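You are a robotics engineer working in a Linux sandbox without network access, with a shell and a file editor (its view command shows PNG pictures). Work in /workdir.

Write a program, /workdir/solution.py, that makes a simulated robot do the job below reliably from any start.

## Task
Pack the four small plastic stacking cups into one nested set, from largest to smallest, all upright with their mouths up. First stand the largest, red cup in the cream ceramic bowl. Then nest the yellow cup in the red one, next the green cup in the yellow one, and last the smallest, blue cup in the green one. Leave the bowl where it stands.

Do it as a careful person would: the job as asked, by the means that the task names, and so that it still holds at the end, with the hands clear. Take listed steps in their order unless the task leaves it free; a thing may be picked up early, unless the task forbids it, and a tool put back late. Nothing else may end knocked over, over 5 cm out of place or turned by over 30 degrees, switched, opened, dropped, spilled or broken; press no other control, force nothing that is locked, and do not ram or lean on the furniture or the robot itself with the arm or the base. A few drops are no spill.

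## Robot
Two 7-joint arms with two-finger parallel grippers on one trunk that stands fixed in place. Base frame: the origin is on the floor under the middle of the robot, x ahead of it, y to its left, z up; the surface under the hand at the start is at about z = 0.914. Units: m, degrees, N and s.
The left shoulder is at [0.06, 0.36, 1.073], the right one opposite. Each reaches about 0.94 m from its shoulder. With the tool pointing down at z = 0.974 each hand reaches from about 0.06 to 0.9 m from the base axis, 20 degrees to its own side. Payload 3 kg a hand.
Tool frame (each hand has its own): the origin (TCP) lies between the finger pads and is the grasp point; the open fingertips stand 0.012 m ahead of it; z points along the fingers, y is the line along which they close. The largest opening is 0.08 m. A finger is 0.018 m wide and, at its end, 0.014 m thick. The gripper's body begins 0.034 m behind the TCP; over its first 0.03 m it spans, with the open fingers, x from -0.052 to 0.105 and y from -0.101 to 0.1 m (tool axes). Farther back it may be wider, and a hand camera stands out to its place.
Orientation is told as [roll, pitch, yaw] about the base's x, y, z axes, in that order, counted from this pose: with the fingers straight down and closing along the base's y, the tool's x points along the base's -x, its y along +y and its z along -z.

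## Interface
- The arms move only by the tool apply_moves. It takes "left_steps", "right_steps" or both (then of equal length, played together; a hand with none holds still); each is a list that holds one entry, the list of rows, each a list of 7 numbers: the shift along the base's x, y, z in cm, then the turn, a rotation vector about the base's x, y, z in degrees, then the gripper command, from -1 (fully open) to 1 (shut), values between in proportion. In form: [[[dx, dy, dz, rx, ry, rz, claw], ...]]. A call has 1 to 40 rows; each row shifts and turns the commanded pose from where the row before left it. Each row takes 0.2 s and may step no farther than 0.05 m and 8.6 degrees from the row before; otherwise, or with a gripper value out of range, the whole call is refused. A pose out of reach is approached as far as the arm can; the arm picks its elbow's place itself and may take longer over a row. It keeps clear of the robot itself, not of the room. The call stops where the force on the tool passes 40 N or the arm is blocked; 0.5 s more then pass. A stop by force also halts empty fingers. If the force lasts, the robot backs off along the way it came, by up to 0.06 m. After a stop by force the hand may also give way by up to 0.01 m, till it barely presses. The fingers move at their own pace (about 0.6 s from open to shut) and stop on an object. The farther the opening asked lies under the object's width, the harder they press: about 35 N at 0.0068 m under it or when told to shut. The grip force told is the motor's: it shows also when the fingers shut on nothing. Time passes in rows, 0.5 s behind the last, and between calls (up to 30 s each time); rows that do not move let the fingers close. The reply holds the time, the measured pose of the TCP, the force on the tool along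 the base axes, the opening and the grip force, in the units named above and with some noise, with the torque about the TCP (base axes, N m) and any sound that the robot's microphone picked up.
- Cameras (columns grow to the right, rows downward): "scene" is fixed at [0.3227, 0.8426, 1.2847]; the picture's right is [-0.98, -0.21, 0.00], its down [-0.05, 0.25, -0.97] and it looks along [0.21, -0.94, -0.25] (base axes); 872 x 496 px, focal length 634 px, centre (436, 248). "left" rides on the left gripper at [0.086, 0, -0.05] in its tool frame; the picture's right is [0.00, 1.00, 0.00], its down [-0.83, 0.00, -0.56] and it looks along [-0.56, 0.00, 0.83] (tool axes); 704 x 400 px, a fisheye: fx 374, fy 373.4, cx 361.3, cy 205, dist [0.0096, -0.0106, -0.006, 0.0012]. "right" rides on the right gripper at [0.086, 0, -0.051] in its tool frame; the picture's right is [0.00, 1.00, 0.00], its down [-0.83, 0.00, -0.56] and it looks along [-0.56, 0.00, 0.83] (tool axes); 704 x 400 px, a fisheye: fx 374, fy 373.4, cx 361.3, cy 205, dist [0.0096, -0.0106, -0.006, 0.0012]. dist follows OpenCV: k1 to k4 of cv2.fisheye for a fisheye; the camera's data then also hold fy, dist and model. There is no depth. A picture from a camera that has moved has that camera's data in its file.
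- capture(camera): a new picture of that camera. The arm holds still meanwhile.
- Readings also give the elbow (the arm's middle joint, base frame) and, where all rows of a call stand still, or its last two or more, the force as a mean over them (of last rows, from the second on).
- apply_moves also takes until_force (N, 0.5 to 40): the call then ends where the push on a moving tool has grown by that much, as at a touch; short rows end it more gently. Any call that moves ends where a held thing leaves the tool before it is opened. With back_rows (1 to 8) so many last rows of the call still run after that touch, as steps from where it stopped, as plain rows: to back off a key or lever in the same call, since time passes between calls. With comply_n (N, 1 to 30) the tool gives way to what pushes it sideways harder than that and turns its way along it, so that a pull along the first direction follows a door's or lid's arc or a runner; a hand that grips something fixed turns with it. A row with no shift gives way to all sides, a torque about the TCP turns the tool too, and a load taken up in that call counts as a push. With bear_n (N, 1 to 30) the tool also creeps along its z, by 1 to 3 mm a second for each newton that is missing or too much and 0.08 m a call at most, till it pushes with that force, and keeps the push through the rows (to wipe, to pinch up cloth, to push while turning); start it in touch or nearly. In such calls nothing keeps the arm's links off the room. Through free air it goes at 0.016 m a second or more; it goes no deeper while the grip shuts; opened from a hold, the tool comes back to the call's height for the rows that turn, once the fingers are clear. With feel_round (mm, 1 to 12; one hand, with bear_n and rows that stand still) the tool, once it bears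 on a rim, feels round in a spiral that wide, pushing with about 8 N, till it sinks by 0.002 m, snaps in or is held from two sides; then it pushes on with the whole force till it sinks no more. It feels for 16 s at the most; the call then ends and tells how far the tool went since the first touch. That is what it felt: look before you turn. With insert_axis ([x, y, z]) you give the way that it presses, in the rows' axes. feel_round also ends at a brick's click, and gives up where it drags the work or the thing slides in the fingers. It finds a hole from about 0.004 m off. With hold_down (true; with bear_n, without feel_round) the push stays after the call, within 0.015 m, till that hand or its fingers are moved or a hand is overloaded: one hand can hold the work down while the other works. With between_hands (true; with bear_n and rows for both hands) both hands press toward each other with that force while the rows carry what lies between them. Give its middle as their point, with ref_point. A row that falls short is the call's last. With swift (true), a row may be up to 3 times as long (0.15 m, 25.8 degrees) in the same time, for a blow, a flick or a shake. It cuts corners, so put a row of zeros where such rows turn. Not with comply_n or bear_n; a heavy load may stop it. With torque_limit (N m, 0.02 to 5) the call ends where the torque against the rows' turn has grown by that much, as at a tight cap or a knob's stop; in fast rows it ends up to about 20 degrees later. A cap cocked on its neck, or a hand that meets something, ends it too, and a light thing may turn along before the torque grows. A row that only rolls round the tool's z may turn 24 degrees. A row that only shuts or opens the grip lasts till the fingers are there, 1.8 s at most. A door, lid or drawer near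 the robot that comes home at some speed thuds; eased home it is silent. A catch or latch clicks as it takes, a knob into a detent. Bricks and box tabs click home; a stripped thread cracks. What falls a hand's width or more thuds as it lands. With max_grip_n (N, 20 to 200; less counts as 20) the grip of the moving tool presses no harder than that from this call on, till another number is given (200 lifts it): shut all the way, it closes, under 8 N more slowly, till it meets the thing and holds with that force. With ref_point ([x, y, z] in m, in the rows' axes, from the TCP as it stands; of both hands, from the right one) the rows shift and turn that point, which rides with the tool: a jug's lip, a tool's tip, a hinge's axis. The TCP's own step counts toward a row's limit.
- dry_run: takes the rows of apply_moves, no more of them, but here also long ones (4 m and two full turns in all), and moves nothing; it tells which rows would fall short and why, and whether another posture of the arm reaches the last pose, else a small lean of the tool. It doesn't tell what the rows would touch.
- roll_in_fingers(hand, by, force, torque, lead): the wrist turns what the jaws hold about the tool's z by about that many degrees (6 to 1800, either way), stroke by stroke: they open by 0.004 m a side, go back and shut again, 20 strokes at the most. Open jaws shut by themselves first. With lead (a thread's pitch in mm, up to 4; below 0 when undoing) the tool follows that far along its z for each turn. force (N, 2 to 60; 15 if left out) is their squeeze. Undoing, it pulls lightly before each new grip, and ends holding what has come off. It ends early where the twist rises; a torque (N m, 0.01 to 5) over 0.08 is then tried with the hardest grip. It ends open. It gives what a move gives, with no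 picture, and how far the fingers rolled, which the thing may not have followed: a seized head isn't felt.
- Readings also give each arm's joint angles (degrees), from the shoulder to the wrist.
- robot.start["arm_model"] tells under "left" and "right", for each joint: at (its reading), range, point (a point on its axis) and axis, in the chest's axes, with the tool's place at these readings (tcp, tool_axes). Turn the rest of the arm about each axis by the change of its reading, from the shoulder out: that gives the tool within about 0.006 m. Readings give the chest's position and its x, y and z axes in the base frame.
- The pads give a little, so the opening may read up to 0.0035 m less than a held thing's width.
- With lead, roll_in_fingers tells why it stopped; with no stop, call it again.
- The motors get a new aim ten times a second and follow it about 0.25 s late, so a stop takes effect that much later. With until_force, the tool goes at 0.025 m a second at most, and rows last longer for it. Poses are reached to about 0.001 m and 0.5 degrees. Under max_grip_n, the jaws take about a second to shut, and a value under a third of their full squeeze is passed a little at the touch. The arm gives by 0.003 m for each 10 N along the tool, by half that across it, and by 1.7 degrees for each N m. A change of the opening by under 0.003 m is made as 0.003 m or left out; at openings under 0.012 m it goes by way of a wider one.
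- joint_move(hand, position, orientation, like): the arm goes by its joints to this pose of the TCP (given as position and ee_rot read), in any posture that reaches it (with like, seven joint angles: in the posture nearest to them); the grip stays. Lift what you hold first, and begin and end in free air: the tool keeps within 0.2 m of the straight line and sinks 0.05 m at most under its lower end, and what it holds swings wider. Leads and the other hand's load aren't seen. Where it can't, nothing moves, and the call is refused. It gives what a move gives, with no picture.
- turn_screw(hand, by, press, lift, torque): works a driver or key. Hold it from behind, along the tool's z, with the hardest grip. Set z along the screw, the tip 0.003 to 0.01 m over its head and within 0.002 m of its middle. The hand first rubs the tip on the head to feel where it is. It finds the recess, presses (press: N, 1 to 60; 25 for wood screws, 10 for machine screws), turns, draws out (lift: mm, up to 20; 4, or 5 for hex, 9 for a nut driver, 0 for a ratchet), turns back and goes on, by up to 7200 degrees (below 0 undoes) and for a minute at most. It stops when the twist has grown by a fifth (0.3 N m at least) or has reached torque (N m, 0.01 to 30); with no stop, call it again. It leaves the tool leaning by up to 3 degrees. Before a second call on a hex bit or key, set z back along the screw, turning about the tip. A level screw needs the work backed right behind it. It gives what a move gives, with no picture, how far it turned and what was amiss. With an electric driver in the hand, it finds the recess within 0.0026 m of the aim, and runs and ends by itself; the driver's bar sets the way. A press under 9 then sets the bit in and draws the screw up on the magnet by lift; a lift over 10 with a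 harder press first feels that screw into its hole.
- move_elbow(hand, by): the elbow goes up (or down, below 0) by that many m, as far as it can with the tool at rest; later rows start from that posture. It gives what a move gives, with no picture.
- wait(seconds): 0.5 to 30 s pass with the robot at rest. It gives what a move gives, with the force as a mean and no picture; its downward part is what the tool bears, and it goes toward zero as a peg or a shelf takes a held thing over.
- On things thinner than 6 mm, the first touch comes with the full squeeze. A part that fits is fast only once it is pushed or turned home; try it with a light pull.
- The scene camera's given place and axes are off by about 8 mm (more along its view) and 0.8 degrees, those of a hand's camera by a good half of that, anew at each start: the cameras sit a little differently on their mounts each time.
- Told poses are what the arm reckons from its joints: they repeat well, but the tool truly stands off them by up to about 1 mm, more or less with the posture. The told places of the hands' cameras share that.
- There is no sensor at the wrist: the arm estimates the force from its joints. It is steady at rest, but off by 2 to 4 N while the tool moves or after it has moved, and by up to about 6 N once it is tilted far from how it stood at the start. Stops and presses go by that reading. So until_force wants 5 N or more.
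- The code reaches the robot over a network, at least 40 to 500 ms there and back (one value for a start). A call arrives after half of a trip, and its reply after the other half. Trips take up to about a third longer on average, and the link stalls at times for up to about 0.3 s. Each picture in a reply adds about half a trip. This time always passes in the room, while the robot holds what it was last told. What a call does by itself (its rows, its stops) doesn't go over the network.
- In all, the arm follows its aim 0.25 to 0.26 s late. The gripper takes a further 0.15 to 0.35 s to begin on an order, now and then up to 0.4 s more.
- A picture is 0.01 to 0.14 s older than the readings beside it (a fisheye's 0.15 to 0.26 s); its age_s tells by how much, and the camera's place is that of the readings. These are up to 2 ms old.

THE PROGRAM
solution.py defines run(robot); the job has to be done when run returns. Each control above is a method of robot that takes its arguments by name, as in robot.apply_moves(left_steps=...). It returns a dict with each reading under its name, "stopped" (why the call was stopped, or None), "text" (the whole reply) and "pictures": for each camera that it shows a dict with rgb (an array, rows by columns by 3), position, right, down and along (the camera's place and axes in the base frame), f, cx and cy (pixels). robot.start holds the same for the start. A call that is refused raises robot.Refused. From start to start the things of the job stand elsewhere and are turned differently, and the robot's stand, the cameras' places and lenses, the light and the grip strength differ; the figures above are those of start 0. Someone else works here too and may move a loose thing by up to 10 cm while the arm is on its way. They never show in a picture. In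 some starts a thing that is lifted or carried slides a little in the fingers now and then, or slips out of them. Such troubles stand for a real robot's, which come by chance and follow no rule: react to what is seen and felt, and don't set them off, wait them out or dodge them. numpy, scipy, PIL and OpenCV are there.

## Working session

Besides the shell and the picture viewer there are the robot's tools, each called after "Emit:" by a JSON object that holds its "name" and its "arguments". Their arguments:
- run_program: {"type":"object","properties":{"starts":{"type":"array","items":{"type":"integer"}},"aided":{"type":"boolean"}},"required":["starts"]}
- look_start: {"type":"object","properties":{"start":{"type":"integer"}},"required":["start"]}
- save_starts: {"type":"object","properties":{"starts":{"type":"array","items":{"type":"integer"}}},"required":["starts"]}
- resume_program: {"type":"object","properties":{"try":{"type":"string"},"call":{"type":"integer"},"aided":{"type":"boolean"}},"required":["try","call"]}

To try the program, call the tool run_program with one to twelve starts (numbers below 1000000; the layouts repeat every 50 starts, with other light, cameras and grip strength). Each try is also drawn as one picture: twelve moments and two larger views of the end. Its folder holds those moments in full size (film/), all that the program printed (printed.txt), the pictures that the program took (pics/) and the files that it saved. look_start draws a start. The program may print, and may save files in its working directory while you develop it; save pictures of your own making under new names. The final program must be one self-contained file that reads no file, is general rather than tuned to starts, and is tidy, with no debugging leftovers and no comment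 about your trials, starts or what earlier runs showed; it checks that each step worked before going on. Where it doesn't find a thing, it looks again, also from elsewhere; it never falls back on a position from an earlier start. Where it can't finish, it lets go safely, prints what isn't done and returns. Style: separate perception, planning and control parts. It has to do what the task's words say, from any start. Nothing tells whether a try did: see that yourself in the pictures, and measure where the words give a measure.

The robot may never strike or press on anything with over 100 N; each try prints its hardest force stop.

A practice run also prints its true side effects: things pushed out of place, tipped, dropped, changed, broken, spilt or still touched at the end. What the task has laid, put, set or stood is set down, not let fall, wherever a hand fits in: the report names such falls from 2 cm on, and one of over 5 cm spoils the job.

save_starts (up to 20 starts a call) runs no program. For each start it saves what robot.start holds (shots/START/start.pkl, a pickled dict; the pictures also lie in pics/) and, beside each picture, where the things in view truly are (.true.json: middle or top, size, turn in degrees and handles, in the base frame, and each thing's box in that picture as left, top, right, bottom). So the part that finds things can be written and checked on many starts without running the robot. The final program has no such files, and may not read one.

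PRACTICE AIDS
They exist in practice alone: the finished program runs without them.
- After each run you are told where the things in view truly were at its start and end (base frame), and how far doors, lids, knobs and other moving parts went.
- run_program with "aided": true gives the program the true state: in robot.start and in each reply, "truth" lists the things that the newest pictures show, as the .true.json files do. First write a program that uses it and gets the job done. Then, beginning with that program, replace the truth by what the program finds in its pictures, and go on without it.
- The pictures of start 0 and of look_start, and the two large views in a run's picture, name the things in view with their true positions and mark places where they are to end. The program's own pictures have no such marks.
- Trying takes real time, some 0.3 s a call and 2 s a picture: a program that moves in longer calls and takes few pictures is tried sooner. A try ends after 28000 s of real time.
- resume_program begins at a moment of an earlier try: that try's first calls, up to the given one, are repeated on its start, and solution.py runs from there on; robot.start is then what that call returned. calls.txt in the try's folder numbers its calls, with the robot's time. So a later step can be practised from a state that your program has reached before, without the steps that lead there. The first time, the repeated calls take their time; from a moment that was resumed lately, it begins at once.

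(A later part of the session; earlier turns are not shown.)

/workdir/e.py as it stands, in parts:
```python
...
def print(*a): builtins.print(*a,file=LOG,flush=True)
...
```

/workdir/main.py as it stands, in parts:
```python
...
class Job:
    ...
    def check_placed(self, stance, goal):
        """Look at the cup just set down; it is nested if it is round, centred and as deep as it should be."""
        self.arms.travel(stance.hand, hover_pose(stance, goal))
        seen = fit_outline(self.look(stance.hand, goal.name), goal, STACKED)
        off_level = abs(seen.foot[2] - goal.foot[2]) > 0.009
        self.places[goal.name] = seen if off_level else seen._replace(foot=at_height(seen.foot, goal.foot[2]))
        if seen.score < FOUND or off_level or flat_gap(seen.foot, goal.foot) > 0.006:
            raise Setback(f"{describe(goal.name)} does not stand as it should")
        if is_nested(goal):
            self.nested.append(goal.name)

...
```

```bash
cd /workdir && sed -i 's/off_level = abs(seen.foot\[2\] - goal.foot\[2\]) > 0.009/off_level = abs(seen.foot[2] - goal.foot[2]) > 0.01/' main.py && cp main.py solution.py && awk 'length>120' solution.py | wc -l; grep -nE "open\(|pickle|truth|_log|TODO|start [0-9]" solution.py; python3 - <<'E'
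import ast,re
s=open('/workdir/solution.py').read(); t=ast.parse(s)
names=[n.name for n in ast.walk(t) if isinstance(n,(ast.FunctionDef,ast.ClassDef))]+[x.id for n in t.body if isinstance(n,ast.Assign) for x in n.targets if isinstance(x,ast.Name)]
print('defined once, never used:',[n for n in names if len(re.findall(r'\b'+n+r'\b',s))<2])
E
sed -n 396,458p solution.py; sed -n 520,548p solution.py
```

```text
0
defined once, never used: ['run']
# gain reach and swings about the vertical to keep its wide body off the neighbours.
Stance = namedtuple("Stance", "hand lean swing", defaults=(0,))
Route = namedtuple("Route", "cost pick drop goal")  # the stances at both ends, and the cup as it is to end
Hold = namedtuple("Hold", "mouth axis")  # of a held cup, in the tool's frame

FINGERS_DOWN = np.diag([-1.0, 1.0, -1.0])
LEANS = range(0, 49, 4)
SWINGS = (0, 15, -15, 30, 45, 60, 75, 90)
TOUCH_OPENING = {"red": 0.047, "yellow": 0.036, "green": 0.0245, "blue": 0.012}  # fingers meet the wall
EMPTY_HEIGHT = TABLE + 0.131  # an empty hand travels with its TCP at least this high
CARRY_HEIGHT = TABLE + 0.094  # a cup travels with its foot this high
RELAY_COST = 30
WRIST_RANGE = (0.213, 0.7194)  # from the shoulder, with the elbow folded and stretched
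HAND_UNDERSIDE = np.array(
    [(x, y, -0.034) for x in (-0.02, 0.02) for y in np.linspace(-0.104, 0.104, 11)]
    + [(x, y, z) for x, z in ((-0.052, -0.046), (0.06, -0.036), (0.105, -0.036)) for y in (-0.03, 0, 0.03)])
FOREARM_UNDERSIDE = np.array(  # from the wrist: outward, sideways and up
    [(x, y, z) for x, z in ((0.05, -0.035), (0.02, -0.06), (-0.03, -0.06), (-0.08, -0.055), (-0.14, -0.045))
     for y in np.linspace(-0.13, 0.13, 7)])


def shifted(pose, shift):
    return Pose(pose.point + shift, pose.axes)


def outward(axes):
    return unit(at_height(axes[:, 0], 0))


def turned_axes(yaw, lean):
    return Rotation.from_euler("yz", [lean, yaw], degrees=True).as_matrix() @ FINGERS_DOWN


def stance_pose(stance, point):
    way = point - SHOULDERS[stance.hand]
    yaw = np.degrees(np.arctan2(way[1], way[0])) + 180 + SIDES[stance.hand] * stance.swing
    return Pose(point, turned_axes(yaw, stance.lean))


def rest_pose(hand):
    return stance_pose(Stance(hand, 10), np.array([0.5, 0.5 * SIDES[hand], TABLE + 0.306]))


def survey_poses(hand):
    """Two quarter turns that bring the camera to the far side, with a look at the table after each."""
    side = SIDES[hand]
    return [Pose(np.array([0.62, 0.27 * side, TABLE + 0.336]), turned_axes(-90 * side, 0)),
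            Pose(np.array([0.68, 0.27 * side, TABLE + 0.306]), turned_axes(180, 15))]


def wrist_distance(hand, pose):
    """How far the wrist is from the shoulder with the tool in this pose."""
    fingers = pose.axes[:, 2]
    way = pose.point - 0.207 * fingers - SHOULDERS[hand]
    return np.hypot(way @ fingers, np.linalg.norm(np.cross(way, fingers)) - 0.088)


def within_reach(hand, pose):
    """The pose, drawn toward the shoulder by as much as it lies beyond the arm's stretch."""
    excess = max(0.0, wrist_distance(hand, pose) - WRIST_RANGE[1] + 0.001)
    return shifted(pose, excess * unit(at_height(SHOULDERS[hand] - pose.point, 0)))




def clearance(pose, obstacles):
    """The least distance from the hand and the forearm to these things, taken as cylinders."""
    wrist = pose.point + pose.axes @ [-0.088, 0, -0.207]
    forearm = wrist + FOREARM_UNDERSIDE @ [outward(pose.axes), pose.axes[:, 1], UP]
    points = np.vstack([pose.point + HAND_UNDERSIDE @ pose.axes.T, forearm])
    return min((np.maximum(np.linalg.norm((points - body.mouth)[:, :2], axis=1) - SHAPES[body.name].rim,
                           points[:, 2] - body.mouth[2]).min() for body in obstacles), default=1.0)


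def stance_cost(stance, cup, things):
    """What speaks against holding a cup that stands here in this stance; infinite if it can't be done."""
    grip = grip_pose(stance, cup)
    distances = [wrist_distance(stance.hand, pose) for pose in (grip, grip_pose(stance, carried(cup)))]
    spare = min(WRIST_RANGE[1] - max(distances), min(distances) - WRIST_RANGE[0])
    leeway = 0.003 if is_nested(cup) else 0.008  # spreading fingers take a cup from a little short of its middle
    neighbours = [body for body in things if body.name != cup.name and flat_gap(body.foot, cup.foot) > 0.03]
    if spare < -leeway or clearance(grip, neighbours) < 0.006:
        return np.inf
    return (0.5 * abs(stance.lean - 12) + 0.15 * abs(stance.swing) + np.interp(spare, [-0.008, 0, 0.02], [24, 8, 0])
            + 4000 * seat_gap(grip, cup) + flat_gap(cup.foot, SHOULDERS[stance.hand]))


def best_stance(hand, lean, cup, things):
    return min((stance_cost(Stance(hand, lean, swing), cup, things), Stance(hand, lean, swing)) for swing in SWINGS)


def direct_routes(cup, goal, things):
```

Emit:
{"name": "run_program", "arguments": {"starts": [40,41,42,43,44,45,46,47,48,49]}}

```text
start 40: the program ran to its end; ended at 173 s after 127 calls; force stops 0; side effects: none; picture: runs/025_start40/film.png
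truly, at the start (base frame, m): stacking cup middle [0.506, 0.333, 0.948], turned -103.0 degrees; side bowl middle [0.676, -0.228, 0.94], turned 178.0 degrees; stacking cup middle [0.572, -0.409, 0.943], turned -27.0 degrees; stacking cup middle [0.753, 0.111, 0.939], turned 136.0 degrees; stacking cup middle [0.845, -0.055, 0.934], turned 77.0 degrees
truly, at the end (base frame, m): stacking cup middle [0.677, -0.228, 0.961], turned -148.0 degrees; side bowl middle [0.677, -0.228, 0.94], turned 179.0 degrees; stacking cup middle [0.678, -0.229, 0.961], turned -10.0 degrees; stacking cup middle [0.678, -0.229, 0.96], turned 115.0 degrees; stacking cup middle [0.678, -0.23, 0.96], turned 67.0 degrees; paper plate middle [0.81, -0.625, 0.924], turned 90.0 degrees
truly, parts that move: serving drawer slides from 0 (shut) to 430 (open) mm: 0 at the start, 0 to 0 on the way, 0 at the end; wrap top drawer slides from 0 (shut) to 430 (open) mm: 0 at the start, 0 to 0 on the way, 0 at the end; wrap second drawer slides from 0 (shut) to 430 (open) mm: 0 at the start, 0 to 0 on the way, 0 at the end; party top drawer slides from 0 (shut) to 430 (open) mm: 0 at the start, 0 to 0 on the way, 0 at the end
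Setback: the blue cup does not stand where it was expected.
All four cups are nested in the bowl.

start 41: the program ran to its end; ended at 164 s after 127 calls; force stops 0; side effects: none; picture: runs/025_start41/film.png
truly, at the start (base frame, m): stacking cup middle [0.645, 0.257, 0.948], turned 72.0 degrees; side bowl middle [0.443, -0.014, 0.94], turned 42.0 degrees; stacking cup middle [0.431, -0.168, 0.943], turned 48.0 degrees; stacking cup middle [0.816, 0.046, 0.939], turned 78.0 degrees; stacking cup middle [0.562, -0.226, 0.934], turned -20.0 degrees
truly, at the end (base frame, m): stacking cup middle [0.443, -0.014, 0.961], turned 38.0 degrees; side bowl middle [0.443, -0.014, 0.94], turned 42.0 degrees; stacking cup middle [0.443, -0.015, 0.961], turned 63.0 degrees; stacking cup middle [0.443, -0.015, 0.96], turned 56.0 degrees; stacking cup middle [0.444, -0.015, 0.96], turned 7.0 degrees; paper plate middle [0.66, -0.625, 0.924], turned 90.0 degrees; chocolate cookie middle [0.668, -0.632, 0.924], turned 90.0 degrees; pothos cutting middle [0.846, -0.586, 1.029], turned 90.0 degrees; glass plant bowl middle [0.845, -0.6, 0.976], turned 90.0 degrees
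truly, parts that move: serving drawer slides from 0 (shut) to 430 (open) mm: 0 at the start, 0 to 0 on the way, 0 at the end; wrap top drawer slides from 0 (shut) to 430 (open) mm: 0 at the start, 0 to 0 on the way, 0 at the end; wrap second drawer slides from 0 (shut) to 430 (open) mm: 0 at the start, 0 to 0 on the way, 0 at the end; label roll cover turns from 0 (shut) to 100 (open) degrees: -0 at the start, -0 to -0 on the way, -0 at the end
Setback: the red cup does not stand where it was expected.
All four cups are nested in the bowl.

start 42: the program ran to its end; ended at 167 s after 118 calls; force stops 0; side effects: none; picture: runs/025_start42/film.png
truly, at the start (base frame, m): stacking cup middle [0.578, 0.386, 0.948], turned 168.0 degrees; side bowl middle [0.662, 0.181, 0.94], turned 179.0 degrees; stacking cup middle [0.661, -0.263, 0.943], turned 139.0 degrees; stacking cup middle [0.854, -0.049, 0.939], turned 145.0 degrees; stacking cup middle [0.797, 0.137, 0.934], turned 72.0 degrees
truly, at the end (base frame, m): stacking cup middle [0.662, 0.182, 0.961], turned 147.0 degrees; side bowl middle [0.662, 0.182, 0.94], turned 180.0 degrees; stacking cup middle [0.662, 0.182, 0.961], turned 173.0 degrees; stacking cup middle [0.662, 0.182, 0.96], turned 167.0 degrees; stacking cup middle [0.662, 0.181, 0.96], turned 72.0 degrees; paper plate middle [0.76, -0.525, 0.924], turned 90.0 degrees; chocolate cookie middle [0.768, -0.532, 0.924], turned 90.0 degrees
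All four cups are nested in the bowl.

start 43: the program ran to its end; ended at 154 s after 116 calls; force stops 0; side effects: none; picture: runs/025_start43/film.png
truly, at the start (base frame, m): stacking cup middle [0.332, 0.127, 0.948], turned -173.0 degrees; side bowl middle [0.682, 0.238, 0.94], turned -26.0 degrees; stacking cup middle [0.339, -0.132, 0.943], turned 1.0 degrees; stacking cup middle [0.835, 0.189, 0.939], turned 115.0 degrees; stacking cup middle [0.591, -0.215, 0.934], turned -144.0 degrees; paper plate middle [0.66, -0.425, 0.924], turned 90.0 degrees; chocolate cookie middle [0.668, -0.432, 0.924], turned 90.0 degrees; pothos cutting middle [0.846, -0.386, 1.029], turned 90.0 degrees; glass plant bowl middle [0.845, -0.4, 0.976], turned 90.0 degrees
truly, at the end (base frame, m): stacking cup middle [0.682, 0.238, 0.961], turned -144.0 degrees; side bowl middle [0.682, 0.238, 0.94], turned -26.0 degrees; stacking cup middle [0.682, 0.238, 0.961], turned 52.0 degrees; stacking cup middle [0.683, 0.238, 0.96], turned 116.0 degrees; stacking cup middle [0.684, 0.237, 0.96], turned -108.0 degrees; paper plate middle [0.66, -0.425, 0.924], turned 90.0 degrees; chocolate cookie middle [0.668, -0.432, 0.924], turned 90.0 degrees; pothos cutting middle [0.846, -0.386, 1.029], turned 90.0 degrees; apricot jam jar lid middle [0.87, -0.528, 0.997], turned 55.0 degrees; glass plant bowl middle [0.845, -0.4, 0.976], turned 90.0 degrees
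All four cups are nested in the bowl.

start 44: the program ran to its end; ended at 156 s after 117 calls; force stops 0; side effects: none; picture: runs/025_start44/film.png
truly, at the start (base frame, m): stacking cup middle [0.664, 0.253, 0.948], turned -72.0 degrees; side bowl middle [0.554, -0.165, 0.94], turned -135.0 degrees; stacking cup middle [0.688, -0.335, 0.943], turned -4.0 degrees; stacking cup middle [0.895, -0.127, 0.939], turned -56.0 degrees; stacking cup middle [0.725, 0.007, 0.934], turned 113.0 degrees
truly, at the end (base frame, m): stacking cup middle [0.554, -0.165, 0.961], turned -110.0 degrees; side bowl middle [0.554, -0.165, 0.94], turned -135.0 degrees; stacking cup middle [0.554, -0.165, 0.961], turned 16.0 degrees; stacking cup middle [0.555, -0.165, 0.96], turned -50.0 degrees; stacking cup middle [0.555, -0.166, 0.96], turned 107.0 degrees
All four cups are nested in the bowl.

start 45: the program ran to its end; ended at 210 s after 119 calls; force stops 0; side effects: none; picture: runs/025_start45/film.png
truly, at the start (base frame, m): stacking cup middle [0.556, 0.42, 0.948], turned -164.0 degrees; side bowl middle [0.687, 0.101, 0.94], turned 13.0 degrees; stacking cup middle [0.657, -0.415, 0.943], turned -97.0 degrees; stacking cup middle [0.683, 0.262, 0.939], turned 156.0 degrees; stacking cup middle [0.91, -0.271, 0.934], turned 133.0 degrees
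truly, at the end (base frame, m): stacking cup middle [0.687, 0.102, 0.961], turned 166.0 degrees; side bowl middle [0.687, 0.101, 0.94], turned 13.0 degrees; stacking cup middle [0.687, 0.102, 0.961], turned -54.0 degrees; stacking cup middle [0.688, 0.101, 0.96], turned 142.0 degrees; stacking cup middle [0.689, 0.101, 0.96], turned 163.0 degrees
All four cups are nested in the bowl.

start 46: the program ran to its end; ended at 154 s after 116 calls; force stops 0; side effects: none; picture: runs/025_start46/film.png
truly, at the start (base frame, m): stacking cup middle [0.544, 0.46, 0.948], turned 174.0 degrees; side bowl middle [0.608, 0.135, 0.94], turned -169.0 degrees; stacking cup middle [0.405, -0.352, 0.943], turned -38.0 degrees; stacking cup middle [0.757, 0.205, 0.939], turned 179.0 degrees; stacking cup middle [0.527, -0.037, 0.934], turned -49.0 degrees
truly, at the end (base frame, m): stacking cup middle [0.607, 0.134, 0.961], turned 142.0 degrees; side bowl middle [0.607, 0.134, 0.94], turned -169.0 degrees; stacking cup middle [0.607, 0.133, 0.961], turned 2.0 degrees; stacking cup middle [0.607, 0.132, 0.96], turned 171.0 degrees; stacking cup middle [0.607, 0.132, 0.96], turned -33.0 degrees; paper plate middle [0.66, -0.525, 0.924], turned 90.0 degrees; chocolate cookie middle [0.668, -0.532, 0.924], turned 90.0 degrees; pothos cutting middle [0.846, -0.486, 1.029], turned 90.0 degrees; glass plant bowl middle [0.845, -0.5, 0.976], turned 90.0 degrees
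truly, parts that move: serving drawer slides from 0 (shut) to 430 (open) mm: 0 at the start, 0 to 0 on the way, 0 at the end; wrap top drawer slides from 0 (shut) to 430 (open) mm: 0 at the start, 0 to 0 on the way, 0 at the end; wrap second drawer slides from 0 (shut) to 430 (open) mm: 0 at the start, 0 to 0 on the way, 0 at the end
All four cups are nested in the bowl.

start 47: the program ran to its end; ended at 194 s after 143 calls; force stops 0; side effects: none; picture: runs/025_start47/film.png
truly, at the start (base frame, m): stacking cup middle [0.687, 0.244, 0.948], turned -15.0 degrees; side bowl middle [0.563, -0.025, 0.94], turned -35.0 degrees; stacking cup middle [0.705, -0.286, 0.943], turned 44.0 degrees; stacking cup middle [0.85, 0.085, 0.939], turned 7.0 degrees; stacking cup middle [0.975, -0.353, 0.934], turned 111.0 degrees
truly, at the end (base frame, m): stacking cup middle [0.563, -0.025, 0.961], turned -41.0 degrees; side bowl middle [0.563, -0.025, 0.94], turned -35.0 degrees; stacking cup middle [0.564, -0.025, 0.961], turned 71.0 degrees; stacking cup middle [0.564, -0.025, 0.96], turned -12.0 degrees; stacking cup middle [0.565, -0.026, 0.96], turned 151.0 degrees
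All four cups are nested in the bowl.

start 48: the program ran to its end; ended at 199 s after 117 calls; force stops 0; side effects: none; picture: runs/025_start48/film.png
truly, at the start (base frame, m): stacking cup middle [0.447, 0.375, 0.948], turned 18.0 degrees; side bowl middle [0.398, 0.057, 0.94], turned 108.0 degrees; stacking cup middle [0.349, -0.418, 0.943], turned -138.0 degrees; stacking cup middle [0.73, 0.022, 0.939], turned -62.0 degrees; stacking cup middle [0.768, -0.194, 0.934], turned -43.0 degrees; pothos cutting middle [0.796, -0.536, 1.029], turned 90.0 degrees
truly, at the end (base frame, m): stacking cup middle [0.398, 0.057, 0.961], turned -25.0 degrees; side bowl middle [0.398, 0.057, 0.94], turned 108.0 degrees; stacking cup middle [0.398, 0.056, 0.961], turned -103.0 degrees; stacking cup middle [0.397, 0.056, 0.96], turned -65.0 degrees; stacking cup middle [0.398, 0.055, 0.96], turned -5.0 degrees; paper plate middle [0.61, -0.575, 0.924], turned 90.0 degrees; chocolate cookie middle [0.618, -0.582, 0.924], turned 90.0 degrees; pothos cutting middle [0.796, -0.536, 1.029], turned 90.0 degrees; glass plant bowl middle [0.795, -0.55, 0.976], turned 90.0 degrees; apricot jam jar lid middle [0.82, -0.678, 0.997], turned 55.0 degrees
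truly, parts that move: serving drawer slides from 0 (shut) to 430 (open) mm: 0 at the start, 0 to 0 on the way, 0 at the end; wrap top drawer slides from 0 (shut) to 430 (open) mm: 0 at the start, 0 to 0 on the way, 0 at the end; party top drawer slides from 0 (shut) to 430 (open) mm: 0 at the start, 0 to 0 on the way, 0 at the end
All four cups are nested in the bowl.

start 49: the program ran to its end; ended at 197 s after 116 calls; force stops 0; side effects: none; picture: runs/025_start49/film.png
truly, at the start (base frame, m): stacking cup middle [0.625, 0.101, 0.948], turned -29.0 degrees; side bowl middle [0.63, -0.104, 0.94], turned -26.0 degrees; stacking cup middle [0.794, -0.349, 0.943], turned 72.0 degrees; stacking cup middle [0.863, -0.012, 0.939], turned -74.0 degrees; stacking cup middle [0.923, -0.134, 0.934], turned 74.0 degrees
truly, at the end (base frame, m): stacking cup middle [0.631, -0.105, 0.961], turned -40.0 degrees; side bowl middle [0.631, -0.105, 0.94], turned -26.0 degrees; stacking cup middle [0.631, -0.105, 0.961], turned 97.0 degrees; stacking cup middle [0.631, -0.106, 0.96], turned -75.0 degrees; stacking cup middle [0.632, -0.106, 0.96], turned 81.0 degrees; paper plate middle [0.81, -0.625, 0.924], turned 90.0 degrees
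All four cups are nested in the bowl.
```

```bash
cd /workdir && python3 - <<'E'
import glob,cv2,numpy as np
T=[]
for r in sorted(glob.glob('runs/025_*')):
    f=sorted(x for x in glob.glob(r+'/pics/*.png') if 'scene' not in x)[-1]
    im=cv2.resize(cv2.imread(f)[20:340,170:550],(342,288),interpolation=cv2.INTER_AREA); cv2.putText(im,r[9:],(5,20),0,.6,(0,255,255),2); T.append(im)
cv2.imwrite('v/a.png',np.vstack([np.hstack(T[:5]),np.hstack(T[5:])]))
E
cmp solution.py main.py && cmp solution.py runs/025_start49/solution.py && echo same
```

```text
same
```

View /workdir/v/a.png

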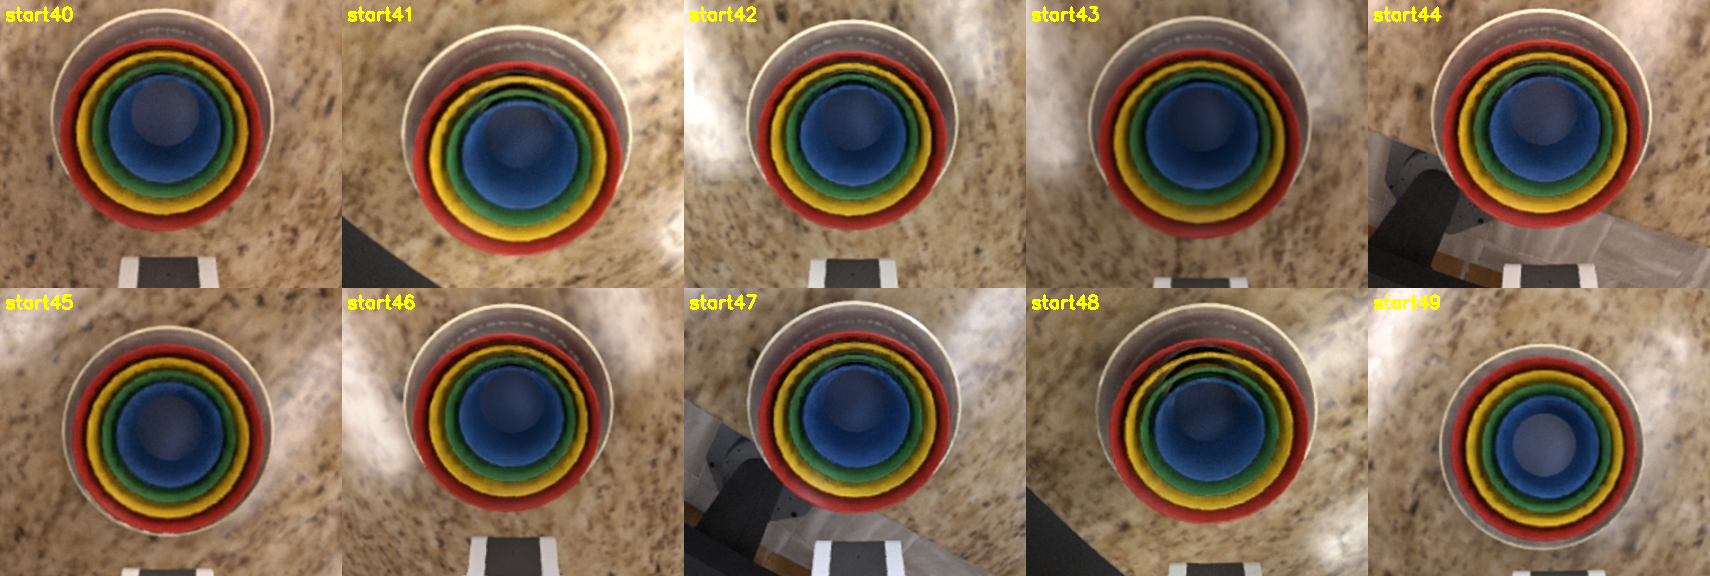

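View /workdir/runs/025_start47/film.png

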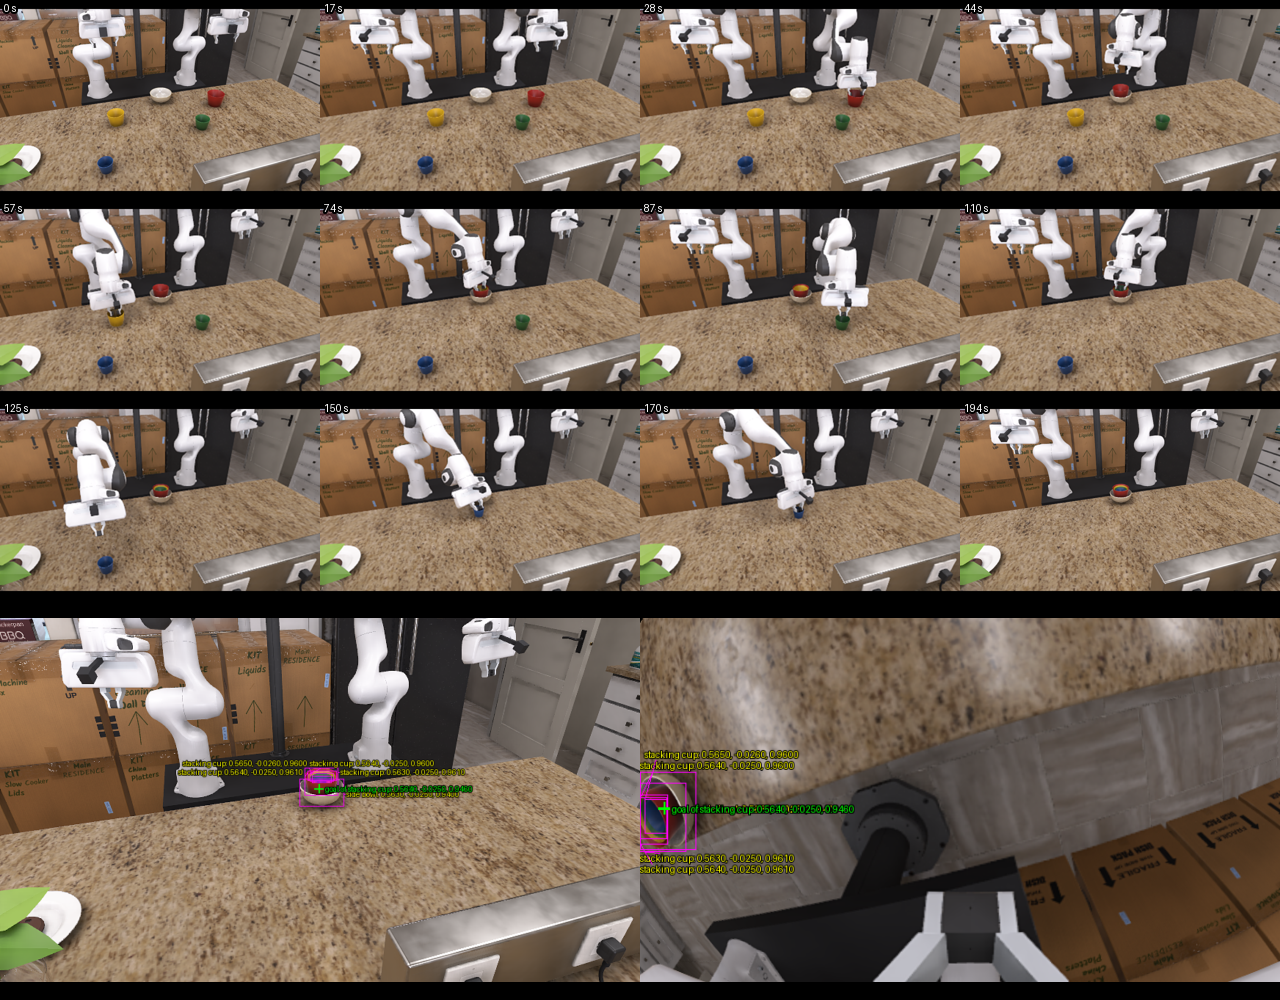

